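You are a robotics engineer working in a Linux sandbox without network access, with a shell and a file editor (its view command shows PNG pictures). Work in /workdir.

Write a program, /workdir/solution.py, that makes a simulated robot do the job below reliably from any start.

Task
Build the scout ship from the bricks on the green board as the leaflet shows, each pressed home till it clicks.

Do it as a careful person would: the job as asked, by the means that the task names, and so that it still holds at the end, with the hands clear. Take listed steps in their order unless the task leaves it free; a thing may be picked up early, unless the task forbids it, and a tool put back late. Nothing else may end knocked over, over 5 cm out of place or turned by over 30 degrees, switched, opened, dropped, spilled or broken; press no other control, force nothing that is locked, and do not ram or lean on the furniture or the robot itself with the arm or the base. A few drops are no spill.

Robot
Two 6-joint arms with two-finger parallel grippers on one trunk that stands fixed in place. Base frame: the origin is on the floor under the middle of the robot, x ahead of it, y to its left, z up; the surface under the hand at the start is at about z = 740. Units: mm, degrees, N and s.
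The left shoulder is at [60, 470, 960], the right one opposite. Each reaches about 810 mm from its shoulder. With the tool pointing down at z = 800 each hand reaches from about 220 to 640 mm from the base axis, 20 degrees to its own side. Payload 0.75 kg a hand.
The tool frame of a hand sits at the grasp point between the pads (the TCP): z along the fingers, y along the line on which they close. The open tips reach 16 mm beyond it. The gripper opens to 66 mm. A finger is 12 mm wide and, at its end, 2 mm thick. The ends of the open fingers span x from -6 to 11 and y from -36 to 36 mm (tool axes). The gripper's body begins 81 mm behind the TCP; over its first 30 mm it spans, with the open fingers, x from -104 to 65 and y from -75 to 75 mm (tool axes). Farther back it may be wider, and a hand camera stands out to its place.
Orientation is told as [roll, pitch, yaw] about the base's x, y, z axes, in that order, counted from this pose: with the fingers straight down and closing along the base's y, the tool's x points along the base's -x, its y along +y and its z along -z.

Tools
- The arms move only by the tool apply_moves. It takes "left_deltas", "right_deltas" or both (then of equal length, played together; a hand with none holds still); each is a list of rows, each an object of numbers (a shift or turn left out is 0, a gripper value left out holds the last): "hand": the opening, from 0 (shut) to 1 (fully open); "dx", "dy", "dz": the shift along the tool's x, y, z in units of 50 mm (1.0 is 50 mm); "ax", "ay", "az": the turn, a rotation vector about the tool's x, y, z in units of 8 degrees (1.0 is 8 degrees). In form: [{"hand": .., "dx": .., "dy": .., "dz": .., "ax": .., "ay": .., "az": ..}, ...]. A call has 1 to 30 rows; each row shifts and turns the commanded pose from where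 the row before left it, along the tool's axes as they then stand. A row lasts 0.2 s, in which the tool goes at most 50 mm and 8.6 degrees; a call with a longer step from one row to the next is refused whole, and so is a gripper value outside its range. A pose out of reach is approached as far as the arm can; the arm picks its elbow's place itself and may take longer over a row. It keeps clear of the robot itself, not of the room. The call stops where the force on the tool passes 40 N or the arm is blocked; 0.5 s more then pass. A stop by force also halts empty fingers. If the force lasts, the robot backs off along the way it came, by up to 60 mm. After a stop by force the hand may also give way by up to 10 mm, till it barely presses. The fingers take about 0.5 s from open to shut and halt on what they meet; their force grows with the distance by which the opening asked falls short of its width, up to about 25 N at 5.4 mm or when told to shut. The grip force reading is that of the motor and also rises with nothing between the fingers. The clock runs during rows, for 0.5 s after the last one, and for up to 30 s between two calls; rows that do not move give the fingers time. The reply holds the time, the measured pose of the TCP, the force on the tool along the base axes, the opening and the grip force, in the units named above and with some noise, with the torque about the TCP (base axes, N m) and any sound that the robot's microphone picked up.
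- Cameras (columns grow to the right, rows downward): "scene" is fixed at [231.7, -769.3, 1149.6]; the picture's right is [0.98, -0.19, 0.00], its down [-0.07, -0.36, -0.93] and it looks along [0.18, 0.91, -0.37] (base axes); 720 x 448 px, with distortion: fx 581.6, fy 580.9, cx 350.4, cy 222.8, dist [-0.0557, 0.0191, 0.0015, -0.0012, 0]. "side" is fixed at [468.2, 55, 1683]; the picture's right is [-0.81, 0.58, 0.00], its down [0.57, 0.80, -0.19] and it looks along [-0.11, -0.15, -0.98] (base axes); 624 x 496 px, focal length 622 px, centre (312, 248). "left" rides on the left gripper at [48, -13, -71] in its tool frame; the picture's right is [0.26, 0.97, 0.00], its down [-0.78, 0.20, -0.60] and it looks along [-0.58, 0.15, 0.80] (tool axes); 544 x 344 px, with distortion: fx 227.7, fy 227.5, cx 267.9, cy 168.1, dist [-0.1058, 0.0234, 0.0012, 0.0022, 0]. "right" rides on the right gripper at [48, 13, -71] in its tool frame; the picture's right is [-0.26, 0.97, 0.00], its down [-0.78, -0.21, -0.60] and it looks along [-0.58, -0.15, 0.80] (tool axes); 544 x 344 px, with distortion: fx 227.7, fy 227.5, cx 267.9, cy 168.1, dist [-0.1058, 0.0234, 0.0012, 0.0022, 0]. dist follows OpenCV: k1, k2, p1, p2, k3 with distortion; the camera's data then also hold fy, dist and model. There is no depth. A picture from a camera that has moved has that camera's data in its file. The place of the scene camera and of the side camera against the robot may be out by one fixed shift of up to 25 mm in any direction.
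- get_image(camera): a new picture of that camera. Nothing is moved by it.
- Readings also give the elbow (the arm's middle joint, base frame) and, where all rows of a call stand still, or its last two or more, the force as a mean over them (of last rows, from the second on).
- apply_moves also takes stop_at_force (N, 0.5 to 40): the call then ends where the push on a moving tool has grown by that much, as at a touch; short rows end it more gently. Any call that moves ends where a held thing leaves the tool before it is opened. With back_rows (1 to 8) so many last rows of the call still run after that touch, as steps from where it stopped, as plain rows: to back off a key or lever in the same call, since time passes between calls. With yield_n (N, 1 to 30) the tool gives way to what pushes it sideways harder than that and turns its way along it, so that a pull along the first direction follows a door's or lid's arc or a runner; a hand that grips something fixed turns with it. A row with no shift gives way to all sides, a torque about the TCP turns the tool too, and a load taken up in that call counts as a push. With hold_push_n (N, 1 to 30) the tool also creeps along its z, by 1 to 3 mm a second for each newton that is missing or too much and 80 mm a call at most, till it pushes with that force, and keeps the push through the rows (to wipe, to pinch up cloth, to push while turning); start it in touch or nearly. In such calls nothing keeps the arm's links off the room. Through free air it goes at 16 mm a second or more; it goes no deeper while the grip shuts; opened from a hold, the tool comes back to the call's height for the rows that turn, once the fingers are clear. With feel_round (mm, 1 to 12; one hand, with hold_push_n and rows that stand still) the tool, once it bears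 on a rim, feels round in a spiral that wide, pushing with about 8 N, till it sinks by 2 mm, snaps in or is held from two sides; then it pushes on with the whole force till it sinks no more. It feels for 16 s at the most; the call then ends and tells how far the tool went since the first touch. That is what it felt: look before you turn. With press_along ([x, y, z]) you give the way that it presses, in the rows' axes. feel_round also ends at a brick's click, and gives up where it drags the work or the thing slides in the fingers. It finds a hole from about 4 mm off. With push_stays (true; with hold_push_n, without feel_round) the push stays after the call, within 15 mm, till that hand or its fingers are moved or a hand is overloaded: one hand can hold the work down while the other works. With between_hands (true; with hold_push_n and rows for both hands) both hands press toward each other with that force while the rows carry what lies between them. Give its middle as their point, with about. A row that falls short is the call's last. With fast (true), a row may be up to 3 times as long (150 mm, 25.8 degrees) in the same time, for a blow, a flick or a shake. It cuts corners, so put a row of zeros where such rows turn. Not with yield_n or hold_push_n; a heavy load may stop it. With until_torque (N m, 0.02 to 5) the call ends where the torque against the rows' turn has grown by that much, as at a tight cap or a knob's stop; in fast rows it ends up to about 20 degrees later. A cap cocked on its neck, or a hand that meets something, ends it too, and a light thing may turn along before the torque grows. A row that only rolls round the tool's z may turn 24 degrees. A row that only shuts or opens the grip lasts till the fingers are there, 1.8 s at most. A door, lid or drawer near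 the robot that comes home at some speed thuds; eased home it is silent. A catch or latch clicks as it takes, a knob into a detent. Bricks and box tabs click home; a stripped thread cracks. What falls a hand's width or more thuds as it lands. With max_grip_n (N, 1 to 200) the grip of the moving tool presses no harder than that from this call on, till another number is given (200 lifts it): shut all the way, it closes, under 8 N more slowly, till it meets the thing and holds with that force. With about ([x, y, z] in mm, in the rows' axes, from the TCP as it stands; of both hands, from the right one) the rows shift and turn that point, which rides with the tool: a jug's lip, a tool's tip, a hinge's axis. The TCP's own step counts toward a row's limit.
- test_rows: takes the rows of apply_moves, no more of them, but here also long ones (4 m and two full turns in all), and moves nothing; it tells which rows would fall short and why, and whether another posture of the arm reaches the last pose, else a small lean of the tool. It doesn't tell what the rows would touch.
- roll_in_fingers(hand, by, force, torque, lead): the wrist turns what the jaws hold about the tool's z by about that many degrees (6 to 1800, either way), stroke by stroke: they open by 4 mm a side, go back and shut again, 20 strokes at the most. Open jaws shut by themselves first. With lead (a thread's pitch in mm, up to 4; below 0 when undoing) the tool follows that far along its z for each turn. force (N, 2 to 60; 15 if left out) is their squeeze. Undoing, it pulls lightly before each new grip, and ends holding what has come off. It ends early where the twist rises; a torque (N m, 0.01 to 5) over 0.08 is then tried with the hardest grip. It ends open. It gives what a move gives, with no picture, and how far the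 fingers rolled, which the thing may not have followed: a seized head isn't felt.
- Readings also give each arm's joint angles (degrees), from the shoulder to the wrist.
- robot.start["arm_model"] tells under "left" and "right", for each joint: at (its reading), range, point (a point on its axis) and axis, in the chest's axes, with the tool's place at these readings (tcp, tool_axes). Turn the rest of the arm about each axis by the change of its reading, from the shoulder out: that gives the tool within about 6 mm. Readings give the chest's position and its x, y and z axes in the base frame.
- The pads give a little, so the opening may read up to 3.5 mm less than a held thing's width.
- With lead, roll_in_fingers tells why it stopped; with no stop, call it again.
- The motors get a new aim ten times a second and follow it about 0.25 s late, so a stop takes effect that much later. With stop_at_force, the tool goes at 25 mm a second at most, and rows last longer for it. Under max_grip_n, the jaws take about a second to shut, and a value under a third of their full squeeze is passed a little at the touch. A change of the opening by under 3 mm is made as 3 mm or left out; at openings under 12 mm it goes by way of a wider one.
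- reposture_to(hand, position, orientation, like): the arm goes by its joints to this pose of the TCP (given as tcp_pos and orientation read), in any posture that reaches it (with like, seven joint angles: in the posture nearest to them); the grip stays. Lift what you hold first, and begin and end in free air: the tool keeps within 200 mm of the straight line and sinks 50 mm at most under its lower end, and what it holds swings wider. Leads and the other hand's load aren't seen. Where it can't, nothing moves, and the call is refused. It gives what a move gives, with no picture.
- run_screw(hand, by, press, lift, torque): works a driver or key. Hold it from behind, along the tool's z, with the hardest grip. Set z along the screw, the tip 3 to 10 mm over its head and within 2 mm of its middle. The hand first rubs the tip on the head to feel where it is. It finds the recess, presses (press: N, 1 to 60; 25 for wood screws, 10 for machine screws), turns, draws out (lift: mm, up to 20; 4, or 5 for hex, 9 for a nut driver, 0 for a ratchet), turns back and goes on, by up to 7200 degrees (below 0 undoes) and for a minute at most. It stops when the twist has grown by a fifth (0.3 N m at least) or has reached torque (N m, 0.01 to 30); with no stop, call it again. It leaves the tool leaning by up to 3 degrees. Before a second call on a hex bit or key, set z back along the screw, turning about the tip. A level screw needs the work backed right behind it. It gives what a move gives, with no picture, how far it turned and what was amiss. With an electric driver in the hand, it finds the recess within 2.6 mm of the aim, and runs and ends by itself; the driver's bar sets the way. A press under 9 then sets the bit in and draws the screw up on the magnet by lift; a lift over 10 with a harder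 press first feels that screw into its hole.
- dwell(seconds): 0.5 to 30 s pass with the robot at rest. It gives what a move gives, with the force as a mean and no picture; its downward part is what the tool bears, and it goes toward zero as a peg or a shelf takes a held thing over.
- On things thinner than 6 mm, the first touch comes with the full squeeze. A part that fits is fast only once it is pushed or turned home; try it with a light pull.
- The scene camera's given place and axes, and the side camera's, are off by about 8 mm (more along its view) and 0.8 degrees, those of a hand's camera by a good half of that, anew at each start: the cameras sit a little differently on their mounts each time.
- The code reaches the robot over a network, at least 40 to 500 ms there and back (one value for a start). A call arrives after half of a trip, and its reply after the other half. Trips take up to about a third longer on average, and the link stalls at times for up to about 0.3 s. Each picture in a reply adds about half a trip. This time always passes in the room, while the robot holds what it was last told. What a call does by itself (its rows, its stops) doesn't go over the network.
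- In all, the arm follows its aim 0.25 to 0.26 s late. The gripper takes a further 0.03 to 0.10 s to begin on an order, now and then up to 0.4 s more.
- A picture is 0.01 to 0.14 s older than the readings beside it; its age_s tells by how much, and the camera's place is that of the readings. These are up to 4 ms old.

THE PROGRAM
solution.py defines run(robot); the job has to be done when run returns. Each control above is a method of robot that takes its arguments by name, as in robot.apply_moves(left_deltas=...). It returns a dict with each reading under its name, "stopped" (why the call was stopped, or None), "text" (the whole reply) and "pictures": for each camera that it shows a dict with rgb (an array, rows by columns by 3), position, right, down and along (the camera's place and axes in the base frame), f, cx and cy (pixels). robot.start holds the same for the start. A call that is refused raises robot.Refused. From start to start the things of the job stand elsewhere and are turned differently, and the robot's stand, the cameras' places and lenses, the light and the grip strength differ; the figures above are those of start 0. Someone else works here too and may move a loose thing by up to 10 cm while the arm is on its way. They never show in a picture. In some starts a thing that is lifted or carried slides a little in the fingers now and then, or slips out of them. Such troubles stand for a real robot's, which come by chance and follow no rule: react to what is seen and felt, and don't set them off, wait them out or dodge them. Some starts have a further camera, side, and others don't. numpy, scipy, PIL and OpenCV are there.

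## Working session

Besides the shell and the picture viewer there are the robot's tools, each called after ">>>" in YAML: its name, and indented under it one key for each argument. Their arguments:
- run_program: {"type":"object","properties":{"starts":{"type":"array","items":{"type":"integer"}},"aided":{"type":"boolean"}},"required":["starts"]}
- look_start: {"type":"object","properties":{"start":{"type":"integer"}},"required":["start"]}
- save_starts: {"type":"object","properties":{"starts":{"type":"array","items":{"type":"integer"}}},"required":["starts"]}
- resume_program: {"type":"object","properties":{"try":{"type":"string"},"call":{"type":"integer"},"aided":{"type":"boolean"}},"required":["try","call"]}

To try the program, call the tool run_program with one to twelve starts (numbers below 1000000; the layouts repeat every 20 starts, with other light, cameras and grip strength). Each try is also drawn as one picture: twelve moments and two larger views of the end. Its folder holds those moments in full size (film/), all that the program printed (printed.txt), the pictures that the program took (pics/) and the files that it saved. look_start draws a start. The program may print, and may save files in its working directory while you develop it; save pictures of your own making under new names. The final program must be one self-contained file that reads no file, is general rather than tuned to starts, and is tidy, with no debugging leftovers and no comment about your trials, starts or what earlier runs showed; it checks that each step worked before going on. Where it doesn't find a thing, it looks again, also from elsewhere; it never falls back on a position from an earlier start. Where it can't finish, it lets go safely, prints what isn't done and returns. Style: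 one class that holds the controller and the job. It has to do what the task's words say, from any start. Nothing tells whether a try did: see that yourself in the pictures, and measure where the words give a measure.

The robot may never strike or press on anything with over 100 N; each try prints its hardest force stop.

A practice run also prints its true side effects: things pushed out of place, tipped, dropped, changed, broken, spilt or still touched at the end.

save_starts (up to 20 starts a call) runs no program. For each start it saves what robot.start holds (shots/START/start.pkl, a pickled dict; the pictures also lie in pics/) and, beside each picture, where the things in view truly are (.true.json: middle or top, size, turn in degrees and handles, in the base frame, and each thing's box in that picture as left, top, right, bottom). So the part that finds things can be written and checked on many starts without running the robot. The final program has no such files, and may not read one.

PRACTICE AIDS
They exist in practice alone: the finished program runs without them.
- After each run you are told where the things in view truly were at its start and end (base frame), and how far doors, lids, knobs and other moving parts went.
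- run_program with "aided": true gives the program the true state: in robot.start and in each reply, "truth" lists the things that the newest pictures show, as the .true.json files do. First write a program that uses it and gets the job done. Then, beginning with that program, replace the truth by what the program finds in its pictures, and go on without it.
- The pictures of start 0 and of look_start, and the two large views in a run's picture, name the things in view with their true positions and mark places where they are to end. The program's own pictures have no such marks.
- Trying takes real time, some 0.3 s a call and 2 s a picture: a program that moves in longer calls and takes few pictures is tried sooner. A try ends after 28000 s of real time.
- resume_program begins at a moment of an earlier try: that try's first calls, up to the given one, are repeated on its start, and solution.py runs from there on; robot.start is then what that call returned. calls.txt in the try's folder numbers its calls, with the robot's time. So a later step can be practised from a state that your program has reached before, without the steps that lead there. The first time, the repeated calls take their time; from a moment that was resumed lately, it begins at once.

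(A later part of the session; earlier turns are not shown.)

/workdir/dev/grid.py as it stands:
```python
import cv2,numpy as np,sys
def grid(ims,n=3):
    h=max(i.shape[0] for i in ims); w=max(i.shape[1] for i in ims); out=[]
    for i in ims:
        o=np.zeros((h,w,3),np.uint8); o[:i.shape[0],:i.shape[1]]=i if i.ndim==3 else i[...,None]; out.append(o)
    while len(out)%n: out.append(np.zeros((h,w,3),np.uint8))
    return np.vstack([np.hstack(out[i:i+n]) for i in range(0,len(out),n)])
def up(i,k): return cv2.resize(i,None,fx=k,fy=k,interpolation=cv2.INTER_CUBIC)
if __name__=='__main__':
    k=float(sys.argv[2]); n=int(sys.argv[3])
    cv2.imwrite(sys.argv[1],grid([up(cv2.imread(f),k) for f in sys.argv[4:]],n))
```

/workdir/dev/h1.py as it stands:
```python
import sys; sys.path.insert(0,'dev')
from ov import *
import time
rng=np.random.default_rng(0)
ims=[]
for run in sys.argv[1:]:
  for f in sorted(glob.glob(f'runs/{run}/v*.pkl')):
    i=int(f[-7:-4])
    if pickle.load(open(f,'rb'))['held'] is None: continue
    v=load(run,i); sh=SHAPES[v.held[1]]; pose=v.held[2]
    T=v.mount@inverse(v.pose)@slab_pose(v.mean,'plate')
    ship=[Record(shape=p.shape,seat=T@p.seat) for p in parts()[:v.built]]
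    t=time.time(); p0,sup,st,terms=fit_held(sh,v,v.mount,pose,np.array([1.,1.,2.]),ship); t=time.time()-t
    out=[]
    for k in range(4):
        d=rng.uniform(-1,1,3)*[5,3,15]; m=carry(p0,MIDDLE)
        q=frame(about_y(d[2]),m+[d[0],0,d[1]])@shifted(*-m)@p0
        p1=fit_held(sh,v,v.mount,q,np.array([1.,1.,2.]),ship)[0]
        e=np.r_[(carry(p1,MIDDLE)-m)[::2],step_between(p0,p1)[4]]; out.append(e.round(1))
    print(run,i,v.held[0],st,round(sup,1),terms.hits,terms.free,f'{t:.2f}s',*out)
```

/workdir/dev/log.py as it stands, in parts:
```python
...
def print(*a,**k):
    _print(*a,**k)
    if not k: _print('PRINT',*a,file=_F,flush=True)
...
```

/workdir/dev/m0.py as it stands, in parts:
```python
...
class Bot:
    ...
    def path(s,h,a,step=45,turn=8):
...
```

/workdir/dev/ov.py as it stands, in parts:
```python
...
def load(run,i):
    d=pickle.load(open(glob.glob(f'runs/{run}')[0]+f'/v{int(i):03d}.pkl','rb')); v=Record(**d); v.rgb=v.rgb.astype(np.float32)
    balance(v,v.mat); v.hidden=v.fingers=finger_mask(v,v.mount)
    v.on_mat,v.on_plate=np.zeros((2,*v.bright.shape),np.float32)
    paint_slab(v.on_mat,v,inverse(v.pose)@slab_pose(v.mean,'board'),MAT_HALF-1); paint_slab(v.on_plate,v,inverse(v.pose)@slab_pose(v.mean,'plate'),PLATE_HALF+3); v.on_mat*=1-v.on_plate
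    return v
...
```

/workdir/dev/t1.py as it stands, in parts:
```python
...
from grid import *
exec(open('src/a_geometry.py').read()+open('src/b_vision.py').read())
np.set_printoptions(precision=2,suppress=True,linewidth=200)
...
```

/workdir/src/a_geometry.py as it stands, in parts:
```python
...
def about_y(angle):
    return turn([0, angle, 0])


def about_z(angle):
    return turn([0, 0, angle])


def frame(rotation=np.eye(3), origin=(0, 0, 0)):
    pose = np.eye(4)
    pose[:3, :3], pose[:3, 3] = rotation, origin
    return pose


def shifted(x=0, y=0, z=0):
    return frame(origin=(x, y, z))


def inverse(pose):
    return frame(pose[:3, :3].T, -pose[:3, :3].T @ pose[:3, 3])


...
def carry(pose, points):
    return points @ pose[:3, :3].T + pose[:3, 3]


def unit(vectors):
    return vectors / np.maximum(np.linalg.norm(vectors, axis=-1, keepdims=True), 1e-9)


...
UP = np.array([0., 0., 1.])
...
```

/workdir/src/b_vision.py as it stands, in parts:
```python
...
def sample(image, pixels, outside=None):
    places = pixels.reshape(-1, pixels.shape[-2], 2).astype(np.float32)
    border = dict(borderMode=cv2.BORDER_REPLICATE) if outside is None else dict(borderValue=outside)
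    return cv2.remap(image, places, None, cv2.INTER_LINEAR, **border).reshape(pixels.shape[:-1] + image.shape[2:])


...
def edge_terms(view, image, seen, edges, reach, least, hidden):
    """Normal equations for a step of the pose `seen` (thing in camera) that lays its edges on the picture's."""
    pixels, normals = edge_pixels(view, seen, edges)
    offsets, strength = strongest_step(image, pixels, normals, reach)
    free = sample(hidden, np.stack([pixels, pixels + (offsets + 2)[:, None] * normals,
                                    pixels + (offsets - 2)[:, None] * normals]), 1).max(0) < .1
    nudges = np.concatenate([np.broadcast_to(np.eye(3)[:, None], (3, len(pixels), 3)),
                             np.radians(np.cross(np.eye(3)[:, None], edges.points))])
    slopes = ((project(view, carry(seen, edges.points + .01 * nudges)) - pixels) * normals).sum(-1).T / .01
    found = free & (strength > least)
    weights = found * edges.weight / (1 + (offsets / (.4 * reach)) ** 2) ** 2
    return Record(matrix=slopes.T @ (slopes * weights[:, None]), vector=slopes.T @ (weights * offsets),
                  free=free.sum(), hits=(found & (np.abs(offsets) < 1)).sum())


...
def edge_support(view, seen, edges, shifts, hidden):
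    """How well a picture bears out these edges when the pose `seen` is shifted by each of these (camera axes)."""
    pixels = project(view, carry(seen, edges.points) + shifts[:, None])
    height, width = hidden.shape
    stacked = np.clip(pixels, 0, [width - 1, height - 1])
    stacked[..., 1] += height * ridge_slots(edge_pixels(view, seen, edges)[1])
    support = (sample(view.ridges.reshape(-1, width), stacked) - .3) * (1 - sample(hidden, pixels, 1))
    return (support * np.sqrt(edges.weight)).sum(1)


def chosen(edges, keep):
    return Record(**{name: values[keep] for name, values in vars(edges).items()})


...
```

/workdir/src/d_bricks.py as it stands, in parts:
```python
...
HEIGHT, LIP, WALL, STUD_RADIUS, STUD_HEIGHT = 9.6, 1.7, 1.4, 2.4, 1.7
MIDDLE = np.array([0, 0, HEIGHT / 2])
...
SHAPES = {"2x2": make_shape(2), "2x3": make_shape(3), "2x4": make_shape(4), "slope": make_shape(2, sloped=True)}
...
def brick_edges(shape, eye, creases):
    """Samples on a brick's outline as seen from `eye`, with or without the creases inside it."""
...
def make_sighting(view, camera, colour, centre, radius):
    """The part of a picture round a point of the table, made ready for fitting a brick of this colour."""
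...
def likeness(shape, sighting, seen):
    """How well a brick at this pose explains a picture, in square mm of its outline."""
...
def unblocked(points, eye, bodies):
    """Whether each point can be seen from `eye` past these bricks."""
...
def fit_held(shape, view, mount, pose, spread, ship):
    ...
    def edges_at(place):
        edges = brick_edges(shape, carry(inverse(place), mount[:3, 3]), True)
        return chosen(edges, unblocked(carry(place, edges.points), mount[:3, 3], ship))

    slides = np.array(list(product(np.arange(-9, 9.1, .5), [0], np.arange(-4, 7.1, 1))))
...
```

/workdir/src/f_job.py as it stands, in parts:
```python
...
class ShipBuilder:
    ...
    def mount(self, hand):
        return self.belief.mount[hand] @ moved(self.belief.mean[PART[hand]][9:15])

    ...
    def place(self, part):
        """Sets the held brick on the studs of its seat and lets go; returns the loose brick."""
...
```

```bash
cd /workdir && python3 - <<'E'
p='src/b_vision.py'; s=open(p).read()
s=s.replace('''    return (support * np.sqrt(edges.weight)).sum(1)


def chosen(edges, keep):
    return Record(**{name: values[keep] for name, values in vars(edges).items()})
''','''    return support @ edges.weight
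''')
s=s.replace('''    free = sample(hidden, np.stack([pixels, pixels + (offsets + 2)[:, None] * normals,
                                    pixels + (offsets - 2)[:, None] * normals]), 1).max(0) < .1
''','''    free = sample(hidden, np.stack([pixels, pixels + (offsets + 2)[:, None] * normals,
                                    pixels + (offsets - 2)[:, None] * normals]), 1).max(0) < .1
    free &= edges.weight > 0
''')
open(p,'w').write(s)
p='src/d_bricks.py'; s=open(p).read()
s=s.replace('''        return chosen(edges, unblocked(carry(place, edges.points), mount[:3, 3], ship))
''','''        edges.weight = unblocked(carry(place, edges.points), mount[:3, 3], ship) * np.where(
            np.abs(edges.along @ place[1, :3]) > .9, 2., .5)
        return edges
''')
open(p,'w').write(s)
E
python3 dev/h1.py 019_start0 019_start18
```

```text
019_start0 16 white [  0.58   0.6  -15.58] 23.5 39 51 0.07s [-0.5  0.7 -3.9] [-0.2  0.5 -0. ] [-0.2  0.8  0.1] [-0.3  0.8 -1.2]
019_start0 17 white [  1.11  -1.01 -15.57] 25.6 38 50 0.07s [ 0.1 -0.2  0.1] [-0.1  0.2 -0.2] [-0.9  1.2 -7.8] [-0.   0.1  0. ]
019_start0 18 white [  1.14  -1.14 -15.49] 27.3 38 49 0.07s [ 0.  -0.1  0.2] [ 0.  -0.1 -0.1] [-0.7  1.  -5.4] [-0.4  0.6 -3.2]
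019_start0 19 white [  1.14  -1.2  -15.55] 28.7 39 50 0.07s [-0.   0.   0.1] [-0.7  0.9 -5.4] [-0.2  0.3 -2. ] [ 0.1 -0.1 -0. ]
019_start0 24 yellow [-0.42  1.07  5.47] 22.5 24 36 0.06s [-0.7  2.3  3.7] [-0.6  1.5  1.2] [ 0.2 -0.1  1.4] [-0.2  0.7  1.3]
019_start0 25 yellow [-0.44  0.39  3.67] 22.5 23 36 0.05s [-1.   3.2  3.1] [ 0.2 -0.3  3. ] [-1.3  3.3 -0.5] [-0.8  2.7  4.4]
019_start0 29 yellow [-0.16  0.27 -0.62] 23.4 23 31 0.05s [-1.1  2.8  0.2] [-1.1  2.9  0.8] [-0.7  2.1  1. ] [-0.8  2.1  1. ]
019_start0 30 yellow [0.21 0.09 2.28] 24.2 29 30 0.06s [-0.5  1.6  2.3] [ 0.3 -0.5  1.3] [-0.4  1.3  1.2] [-0.5  1.4  1.8]
019_start0 31 yellow [ 0.28 -0.03  2.26] 24.6 30 30 0.06s [-0.   0.2  1.3] [ 0.2 -0.3  0.6] [-0.1  0.3  0.5] [ 0.1 -0.1  1.6]
019_start0 32 yellow [-0.01  0.04  0.13] 14.9 5 11 0.06s [-1.4  3.3  3.7] [ -2.1   2.8 -15. ] [ 9.8  3.4 13.5] [ -2.3   3.3 -13.4]
019_start0 33 yellow [ 0.02  0.01 -0.  ] 14.2 5 6 0.06s [ 1.2  0.7 12. ] [ 0.8 -1.5 -8. ] [  3.7  -1.8 -11.2] [-0.7  1.1  0.9]
019_start0 38 yellow [ 1.89  1.05 -0.09] 19.9 32 37 0.06s [  1.2  -0.1 -17.7] [-0.6  1.8  1.8] [  2.9  -4.9 -18.1] [  0.5   2.1 -17. ]
019_start0 39 yellow [2.3  1.26 5.49] 25.2 30 38 0.06s [-0.2  0.5  0.1] [-0.   0.1  0.9] [-0.1  0.3  0.2] [ 0.3 -0.7  1.4]
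019_start0 40 yellow [2.08 1.71 5.17] 25.4 29 38 0.06s [ 0.1 -0.1  0.7] [-0.2  0.5  0.2] [0.  2.9 8.2] [-0.1  0.3  0.9]
019_start0 41 yellow [ 2.51  1.22 -0.07] 16.8 4 9 0.06s [11.7  2.9 -6.9] [11.6  0.7 -9.5] [11.1  2.4  4. ] [9.9 1.6 7.7]
019_start0 42 yellow [2.69 0.97 0.05] 17.0 3 9 0.06s [11.7  0.7 -9.9] [ 10.8   5.1 -10.9] [-1.3  2.3  1.8] [ 1.  -1.8  0.8]
019_start0 43 yellow [ 2.62  1.01 -0.01] 16.9 5 10 0.06s [ 8.3  1.2 57.3] [ 1.1 -3.1  6.8] [ 5.7 -1.1 -5.6] [-1.9  1.6 -9.3]
019_start0 48 orange [ 0.23 -0.17 -1.09] 26.7 36 39 0.06s [ 0.1 -0.3  0. ] [ 0.  -0.  -0.1] [ -0.1   3.6 -18.4] [ 0.7 -1.7 -0.1]
019_start0 49 orange [ 0.13 -0.25 -0.3 ] 26.5 27 38 0.06s [ 1.7 -3.6  2. ] [-1.6  3.4 -2.2] [ 0.4 -0.8  0.6] [-1.4  3.  -2.1]
019_start0 50 orange [  3.87   5.22 -19.88] 29.8 26 34 0.06s [-1.2  2.7 -1.6] [-1.6  3.5 -2. ] [-1.8  3.9 -3.1] [12.9  1.  -3. ]
019_start0 51 orange [ 2.3  -4.14 -1.42] 20.2 19 24 0.06s [-2.9  3.7  7.5] [ 0.4 -0.7  0.2] [  3.9   4.  -15.2] [ 3.4 -0.3 -2.8]
019_start0 56 orange [ 0.33  0.15 -0.43] 25.7 24 34 0.06s [9.5 6.9 1.5] [  1.6   1.2 -19.3] [9.2 6.  7.4] [  1.5   1.2 -20.4]
019_start0 57 orange [  7.82   8.75 -15.41] 27.4 29 47 0.06s [-0.1  0.2  0.1] [-0.8  2.  -2.1] [ 0.8  1.7 14.5] [ 1.4  0.2 15.3]
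019_start0 58 orange [  2.64   8.45 -22.87] 28.3 23 32 0.06s [13.8  0.3 -2.9] [13.6  1.  -3.5] [13.5  1.1 -3.7] [ 0.1 -0.1  0.1]
019_start0 59 orange [ 0.42  0.09 -2.31] 18.6 11 11 0.06s [ 2.5 -4.7  0.8] [-0.9  1.7 -0.5] [ -1.1   0.3 -11.2] [ 4.3  1.6 10.8]
019_start0 64 orange [ 0.4  -0.03 -0.53] 26.3 31 37 0.06s [-0.  -0.1  0.6] [0.1 0.8 4.9] [-0.1  0.1  1.3] [ 0.2 -0.7  0.9]
019_start0 65 orange [ 0.26 -0.05  0.2 ] 26.2 27 36 0.06s [ 0.9 -1.5  1.6] [-1.9  4.1 -2.4] [-0.7  2.9  3.8] [-2.2  4.6 -2.6]
019_start0 66 orange [0.7  0.11 2.16] 27.1 28 37 0.06s [  2.1  -1.8 -21.3] [ 0.8 -1.9 -3.2] [ 1.8 -4.2 -3.6] [ 1.7  0.2 13.5]
019_start0 67 orange [ 0.96 -1.34 -3.53] 17.7 18 19 0.06s [ 3.2  0.1 -1.2] [ 1.4 -2.9  1.2] [2.  1.6 2.9] [ 0.5 -1.  -0. ]
019_start0 72 orange [ 0.29 -1.77 -4.24] 20.3 24 32 0.06s [-4.8  3.4 19.9] [ 0.2 -0.5  0.1] [ 0.4 -0.7  0.2] [ 13.1   3.8 -12.4]
019_start0 73 orange [ 0.25 -1.67 -4.16] 20.6 22 31 0.06s [13.5  1.7 -3.8] [ 0.4 -0.9 -0.4] [ 1.2 -2.4  0.9] [ 0.1 -0.2 -0.4]
019_start0 74 orange [-0.16 -0.71 -3.21] 20.4 24 31 0.06s [-0.4  0.6 -1.4] [10.9  4.3  7. ] [ -2.5  -0.3 -27. ] [-2.3  4.1 -5.4]
019_start0 75 orange [-4.95  2.69 17.36] 20.0 14 17 0.06s [-0.2  0.6  1. ] [-0.6  1.7  4. ] [-0.3  1.1  3.6] [-0.1  0.4  0.8]
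019_start0 76 orange [-4.86  2.22 14.98] 19.2 20 24 0.06s [ 0.3 -0.6  0.1] [-0.1  0.3  0.8] [-0.2  0.6 -0.8] [-0.1  0.6  6.3]
019_start0 80 orange [-4.67  2.72 17.99] 19.2 22 28 0.06s [-0.7  2.4  9.7] [-0.4  0.8  0.5] [-0.1  0.3  0.7] [ 0.  -0.   0.1]
019_start0 81 orange [-4.57  2.65 17.85] 18.8 25 29 0.06s [ 0.1 -0.2  0.2] [-0.6  1.2 -0.1] [-0.2  0.4 -0.2] [ 0.2 -0.4  0.3]
019_start0 82 orange [-4.68  2.79 17.91] 18.7 23 27 0.06s [-0.1  0.1  0.2] [ 0.  -0.1 -2. ] [-0.5  0.9  0.1] [-1.2  2.1 -0. ]
019_start0 83 orange [-4.53  2.54 17.99] 19.1 22 27 0.07s [-0.7  1.3 -0.2] [ 0.  -0.1 -0.2] [-0.2  0.5  0.1] [-0.4  0.7  0.1]
019_start0 88 orange [-0.31  1.11  2.52] 26.3 22 36 0.06s [ 0.3 -0.8 -7.8] [ 0.2 -0.6 -8. ] [-0.3  0.4 -8.6] [ 0.2 -0.5 -6. ]
019_start0 89 orange [-0.4   1.27  1.43] 26.4 21 36 0.06s [-0.2  0.2 -4.8] [0.  0.2 5.9] [-0.2  0.3 -8.4] [-0.1  0.1 -3.7]
019_start0 93 orange [ 10.66   2.62 -12.38] 19.1 27 56 0.06s [  2.1  -3.8 -15.7] [  0.9   0.8 -15.3] [  2.6  -4.  -10.8] [  2.1  -2.3 -11.8]
019_start0 94 orange [ 10.8    2.33 -14.21] 18.2 22 57 0.06s [  0.8   0.7 -14.1] [ 2.3 -3.2 -9.1] [  0.3   2.4 -14.5] [  0.6   1.7 -13.7]
019_start0 95 orange [10.73  2.13 -0.05] 23.3 27 53 0.06s [  0.3   4.4 -28.2] [0.2 0.8 7.2] [ 0.6 -0.5  8.4] [ 0.8 -1.4  9.4]
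019_start0 96 orange [10.8   2.07  0.22] 23.7 28 53 0.06s [-0.2  2.3  3.6] [  0.4   4.  -28.5] [  0.2   4.5 -28.7] [-0.1  1.9  4.7]
019_start18 16 white [  0.99   0.1  -16.82] 24.2 46 51 0.07s [ 0.  -0.   0.1] [-0.7  1.  -6. ] [-0.   0.  -0.3] [ 0.  -0.2  0.6]
019_start18 17 white [  0.94   0.3  -16.79] 22.1 44 51 0.07s [ 0.1 -0.1 -0.2] [ -1.    1.4 -10.2] [-0.1  0.3 -0. ] [ 0.  -0.1 -0.3]
019_start18 18 white [  1.11  -0.15 -16.8 ] 25.8 46 51 0.07s [ 0.  -0.1  0.3] [-0.8  1.1 -7.6] [ 0.  -0.   0.3] [-0.3  0.4 -2.2]
019_start18 19 white [  0.99  -0.08 -16.71] 24.8 42 50 0.07s [ 0.  -0.1 -0.3] [ -1.5   2.1 -13.1] [-0.9  1.1 -8.3] [-0.6  0.6 -6. ]
019_start18 20 white [  0.93  -0.01 -16.82] 24.4 46 50 0.07s [-0.1  0.1 -0.9] [-0.   0.   0.9] [-0.   0.1 -0. ] [ -0.9   1.  -11.2]
019_start18 21 white [  0.94   0.08 -16.79] 25.2 45 51 0.07s [-0.  0. -0.] [-0.4  0.6 -1.9] [ 0.  -0.1  0.6] [-1.   1.4 -7.4]
019_start18 28 yellow [0.29 0.66 0.49] 23.5 33 37 0.05s [-0.8  1.9  0.7] [-0.2  0.8  1.4] [-0.7  1.7  0.2] [-0.5  1.3  0.1]
019_start18 29 yellow [ 0.52  2.87 -0.36] 23.7 33 37 0.06s [-0.6  1.3  0.1] [-0.7  1.5 -1.1] [-0.7  1.6  0.3] [ 0.4 -0.4  1.9]
019_start18 30 yellow [ 0.66  2.51 -0.33] 24.3 31 37 0.05s [-0.2  0.6  0.6] [-0.8  2.   1. ] [-0.8  1.9 -0.2] [-0.6  1.4  0.5]
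019_start18 31 yellow [1.4  1.57 2.  ] 16.1 17 18 0.06s [  9.7   1.8 -10.5] [ 8.1  0.9 -8.1] [4.7 1.1 9.3] [  9.8   4.4 -13.1]
019_start18 36 yellow [ 1.5  -2.13 -6.2 ] 20.5 19 35 0.05s [ 0.1 -0.3 -0.7] [-0.1 -0.3 -9.7] [  0.8  -3.4 -15.9] [ 1.4 -2.8 -4.6]
019_start18 37 yellow [ 0.79 -0.66 -2.38] 22.4 19 35 0.05s [ 2.8 -5.2 -7.4] [ 1.  -1.9 -3.9] [ 0.7 -1.3 -4.6] [-0.8  1.5  2.6]
019_start18 41 yellow [ -6.15   6.67 -19.34] 16.1 16 20 0.06s [ -3.4   5.2 -15.1] [ -3.8   6.6 -10.6] [-3.3  6.8 -2.9] [-2.5  5.6 -0.1]
019_start18 42 yellow [ -5.48   5.56 -19.15] 15.3 16 20 0.05s [-11.8  -4.8  -3.4] [-3.4  7.8  0.8] [-12.3  -4.5  -6.4] [-3.5  7.4 -2.5]
019_start18 43 yellow [ -5.94   6.48 -18.87] 15.5 15 20 0.06s [ 1.6  0.9 17.7] [-3.4  5.8 -9.7] [-1.9  4.8  2. ] [-3.2  5.6 -9.7]
019_start18 44 yellow [ -5.77   6.01 -19.25] 15.7 15 20 0.06s [-3.2  7.  -0.1] [-3.2  7.1 -0.1] [-3.3  7.4 -0. ] [ -4.    7.2 -10.5]
019_start18 51 yellow [ 1.68 -1.51 -6.46] 20.9 22 32 0.06s [ 0.8 -1.4 -4.2] [ 1.6 -2.9 -4. ] [ 1.6 -3.1 -3.7] [-0.6  1.9 -2.3]
019_start18 52 yellow [0.72 0.07 0.14] 22.5 23 31 0.06s [  3.4  -6.3 -11.4] [ -0.3   2.8 -11.2] [ 0.4 -0.6 -2.4] [  0.5   0.9 -10.9]
019_start18 59 yellow [ -6.97   8.05 -23.55] 14.7 18 22 0.05s [-2.4  5.2  0. ] [-2.1  3.3 -7.9] [-1.5  3.3 -0.1] [ 0.5  1.  10. ]
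019_start18 60 yellow [ 0.15  2.39 10.83] 14.8 17 30 0.06s [ -6.5   4.2 -34.4] [-0.3  1.5  2.7] [-0.2  0.6  0.3] [-4.3  2.3 41.9]
019_start18 61 yellow [ -6.02   5.86 -23.51] 14.8 15 20 0.06s [-1.3  2.3 -3.9] [ 0.6  1.5 11.5] [0.  1.5 6.6] [-12.6  -4.5 -10. ]
019_start18 62 yellow [ -6.23   6.33 -23.61] 14.5 14 20 0.06s [-7.  -9.8 10.2] [-11.7  -5.5  -7. ] [-1.6  3.7  0.6] [-2.8  5.5 -3.9]
019_start18 69 yellow [ -6.03   6.11 -14.9 ] 15.2 16 21 0.05s [-12.4  -4.7  -5.8] [-1.5  2.9 -1.7] [-1.8  3.8  0.2] [-1.2  2.6  0. ]
019_start18 70 yellow [ -2.66  -2.13 -12.96] 16.0 13 20 0.05s [ 1.4 -2.9 -3.1] [-9.  -3.4  1.1] [-7.1 -5.4  6.2] [-10.8  -1.8  -5.8]
019_start18 71 yellow [-4.26  0.45 -6.68] 16.1 11 21 0.05s [-0.9  6.2  3.7] [ 0.7 -1.1 -3.4] [-3.3  8.7 -8.3] [ -9.5  -4.1 -12.9]
019_start18 72 yellow [-4.27  0.52 -7.14] 16.0 10 19 0.05s [ 2.4 -3.8 -7.4] [  1.9  -3.7 -13.2] [ -4.1   8.9 -16.5] [ 2.3 -3.7 -7.4]
019_start18 84 yellow [ -6.52   5.4  -37.46] 15.7 16 20 0.06s [-1.8  2.9  0. ] [-0.6  1.5  0. ] [-1.6  3.7 -0. ] [ 0.3 -0.6  0. ]
019_start18 85 yellow [-7.83 -4.97 -2.69] 16.3 13 19 0.05s [-3.2  0.2 -0. ] [-11.    3.8  -0. ] [-7.7 -0.8 -0. ] [-1.1  1.8  0. ]
019_start18 86 yellow [-8.37 -3.8  -3.16] 15.4 12 21 0.05s [-2.  -0.6 -0. ] [-2.6 -0.8 -0. ] [-0.5  0.7  0. ] [-3.8  1.3 -0. ]
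019_start18 87 yellow [-8.4  -3.76 -2.87] 15.9 11 20 0.05s [-3.7  0.6 -0. ] [-0.6  1.   0. ] [-0.7  1.3 -0. ] [-0.6  0.9  0. ]
019_start18 91 yellow [  3.64  -6.12 -22.79] 21.7 26 36 0.05s [-0.7  1.4  0. ] [-0.6  0.  -0. ] [-0.3  0.1 -0. ] [-0.2  0.3  0. ]
019_start18 92 yellow [-0.67  1.82 -6.91] 21.3 21 33 0.05s [ 4.4 -8.  -0. ] [ 0.6  1.3 -0. ] [ 1.5 -2.7 -0. ] [ 0.3 -0.6 -0. ]
019_start18 93 yellow [  3.51  -5.73 -22.43] 21.8 23 34 0.05s [ 0.5 -1.  -0. ] [ 0.4 -0.9 -0. ] [ 0.4 -1.  -0. ] [-0.1  0.2  0. ]
019_start18 97 yellow [ -7.48  11.38 -22.47] 20.0 21 25 0.06s [-0.9  1.9  0.1] [-0.4  1.   0.1] [-0.9  1.9  0.3] [ -1.8   2.3 -10.1]
019_start18 98 yellow [-0.42 -0.39 -3.92] 21.8 13 29 0.05s [-0.3  2.9  6.7] [ -4.3   5.  -18.5] [0.2 1.8 6.7] [ -4.2   4.9 -18.6]
019_start18 99 yellow [ -4.76   4.72 -22.63] 21.5 15 19 0.06s [ 0.2 -0.5  0.1] [-1.3  2.3 -3.7] [-3.5  8.4  0.3] [-2.1  4.8  0.1]
019_start18 100 yellow [ -6.75   9.66 -22.54] 19.9 19 24 0.06s [-0.8  1.8  0.4] [ 0.9 -2.2  1.2] [-1.5  3.4  0.5] [-2.   3.2 -6.8]
019_start18 107 yellow [ -5.76   5.32 -16.74] 15.8 15 20 0.06s [-1.2  4.7  0. ] [-0.2  4.1  0. ] [1.4 1.  0. ] [-4.4  7.8 -0. ]
019_start18 108 yellow [ -6.01   5.72 -16.74] 16.7 15 20 0.06s [-3.4  6.  -0. ] [-1.3  5.4  0. ] [-1.2  4.2  0. ] [-11.2  -5.4   0. ]
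019_start18 109 yellow [-4.43  7.03  1.26] 16.0 15 26 0.06s [-3.4  5.  -0. ] [0.  1.5 0. ] [-4.6  5.5 -0. ] [-1.9  2.8 -0. ]
019_start18 110 yellow [-3.11  3.47  2.8 ] 16.1 7 13 0.06s [-12.4  -5.   -0. ] [-12.6  -4.8  -0. ] [-3.1  6.  -0. ] [-6.4 10.1 -0. ]
```

```bash
cd /workdir && cat > dev/h2.py <<'E'
import sys; sys.path.insert(0,'dev')
from ov import *
V=[('019_start0',i) for i in(16,17,19,24,29,31,38,48,49,50,64)]+[('019_start18',i) for i in(16,19,28,29,30)]
for run,i in V:
    v=load(run,i); shape=SHAPES[v.held[1]]; pose=v.held[2]; mount=v.mount
    middle,to_camera=carry(pose,MIDDLE),inverse(mount)
    slid=lambda x,z,p: frame(about_y(p),middle+[x,0,z])@shifted(*-middle)@pose
    slides=np.array(list(product(np.arange(-9,9.1,.5),[0],np.arange(-4,7.1,1))))
    sg=make_sighting(v,mount,v.held[0],middle,shape.radius+12)
    A=[];B=[];C=[]
    for pitch in range(-36,37,6):
        place=slid(0,0,pitch); eye=carry(inverse(place),mount[:3,3])
        e=brick_edges(shape,eye,True); e.weight=np.where(np.abs(e.along@place[1,:3])>.9,2.,.5)
        s1=edge_support(v,to_camera@place,e,slides@mount[:3,:3],v.fingers)
        sp=np.array([about_z(a)@unit(eye*[1,1,0]) for a in(-40,0,40)]*len(shape.studs))
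        st=Record(points=np.repeat(np.c_[shape.studs,np.full(len(shape.studs),HEIGHT+.85)],3,0)+STUD_RADIUS*sp,along=np.cross(UP,sp),outward=sp,weight=np.full(len(sp),1.5))
        s2=s1+edge_support(v,to_camera@place,st,slides@mount[:3,:3],v.fingers)
        b=s2.argmax(); A.append(s1.max()); B.append(s2.max())
        C.append(likeness(shape,sg,to_camera@slid(*slides[b,::2],pitch)))
    f=lambda X:' '.join(f'{x-max(X):4.0f}' for x in X)
    print(run[4:],i,v.held[0][:3],'|',f(B),'|',f(C))
E
python3 dev/h2.py
```

```text
start0 16 whi |    0   -7   -8   -7   -1   -5   -1   -1   -4   -5   -7   -8   -9 | -180 -177 -174 -158 -165 -168 -148 -127 -125  -72  -55  -37    0
start0 17 whi |   -4  -11  -12  -12   -4   -6    0   -5  -10  -13  -13  -16  -16 |  -41  -48  -53  -34  -30   -3    0  -24  -26  -11  -24 -154  -41
start0 19 whi |   -2  -10  -10  -10   -2   -3    0   -5   -9  -13  -12  -13  -16 |  -69  -67  -62  -55  -48  -22    0  -11  -32  -37 -206 -217  -89
start0 24 yel |   -5   -3  -11   -2   -2   -3   -3    0   -1   -6   -7   -7   -7 |  -40  -44 -145 -148 -146 -171  -18   -6   -1    0 -154 -154  -97
start0 29 yel |   -0   -0   -8   -1   -2   -1    0   -3   -4   -6   -7   -8   -9 |  -28  -29  -33  -37  -41   -4    0   -9   -2  -13  -26  -34  -34
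start0 31 yel |   -4   -3  -11   -3   -4   -3    0   -1   -3   -7   -8   -8   -8 |  -47  -67  -68  -70  -46  -46    0   -7  -54  -21  -30 -166 -169
start0 38 yel |   -2   -2   -9   -2   -3   -2   -1   -1    0   -1   -2   -2   -4 |  -20  -19  -13  -21   -6   -5    0   -7   -5   -8  -15  -16   -3
start0 48 ora |   -5   -2   -9   -1   -4   -2    0   -5   -5   -5  -12  -13  -13 |  -69  -39  -11  -11  -30   -8   -1  -28   -5    0  -38  -35  -19
start0 49 ora |   -5   -4  -11   -4   -5   -3    0   -2   -4   -3   -9   -8   -7 |  -77  -62  -47  -35  -36  -15    0   -7  -54 -219 -204 -212 -205
start0 50 ora |   -8   -7  -10    0   -3   -6   -5   -7   -7   -5  -12  -12  -12 |  -59 -130  -96 -107 -137 -149  -12    0 -282 -274 -284 -271 -280
start0 64 ora |   -4   -3  -10   -2   -5   -3    0   -2   -2   -6   -7   -6   -9 |  -70  -46 -198 -198 -211  -12    0   -7  -51 -194 -222 -223 -220
start18 16 whi |   -8   -8   -7   -6   -1   -6    0   -1   -8   -9  -13  -12  -11 |  -69  -58  -69  -59  -59  -34    0  -31  -47  -82  -69  -59  -94
start18 19 whi |  -10  -11   -9   -8   -1   -2    0   -3   -9   -8   -9   -8   -7 |  -23  -21  -21  -28  -32  -27  -11  -54  -46  -56  -57  -20    0
start18 28 yel |   -5  -10  -11   -6   -6   -4    0   -1   -5   -8   -7   -8   -9 |  -36  -50  -58  -39  -16  -11    0   -1  -14  -26  -21  -33  -61
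start18 29 yel |   -6  -11  -11   -5   -5   -2    0   -2   -6   -8   -7   -6   -8 |  -35  -40  -40  -47   -7   -0    0  -22   -5 -175  -92  -94 -104
start18 30 yel |   -5  -10  -10   -3   -5   -2    0   -2   -5   -6   -4   -6   -8 |  -45  -49  -38  -47  -10   -4    0  -32 -187 -195  -84  -95  -99
```

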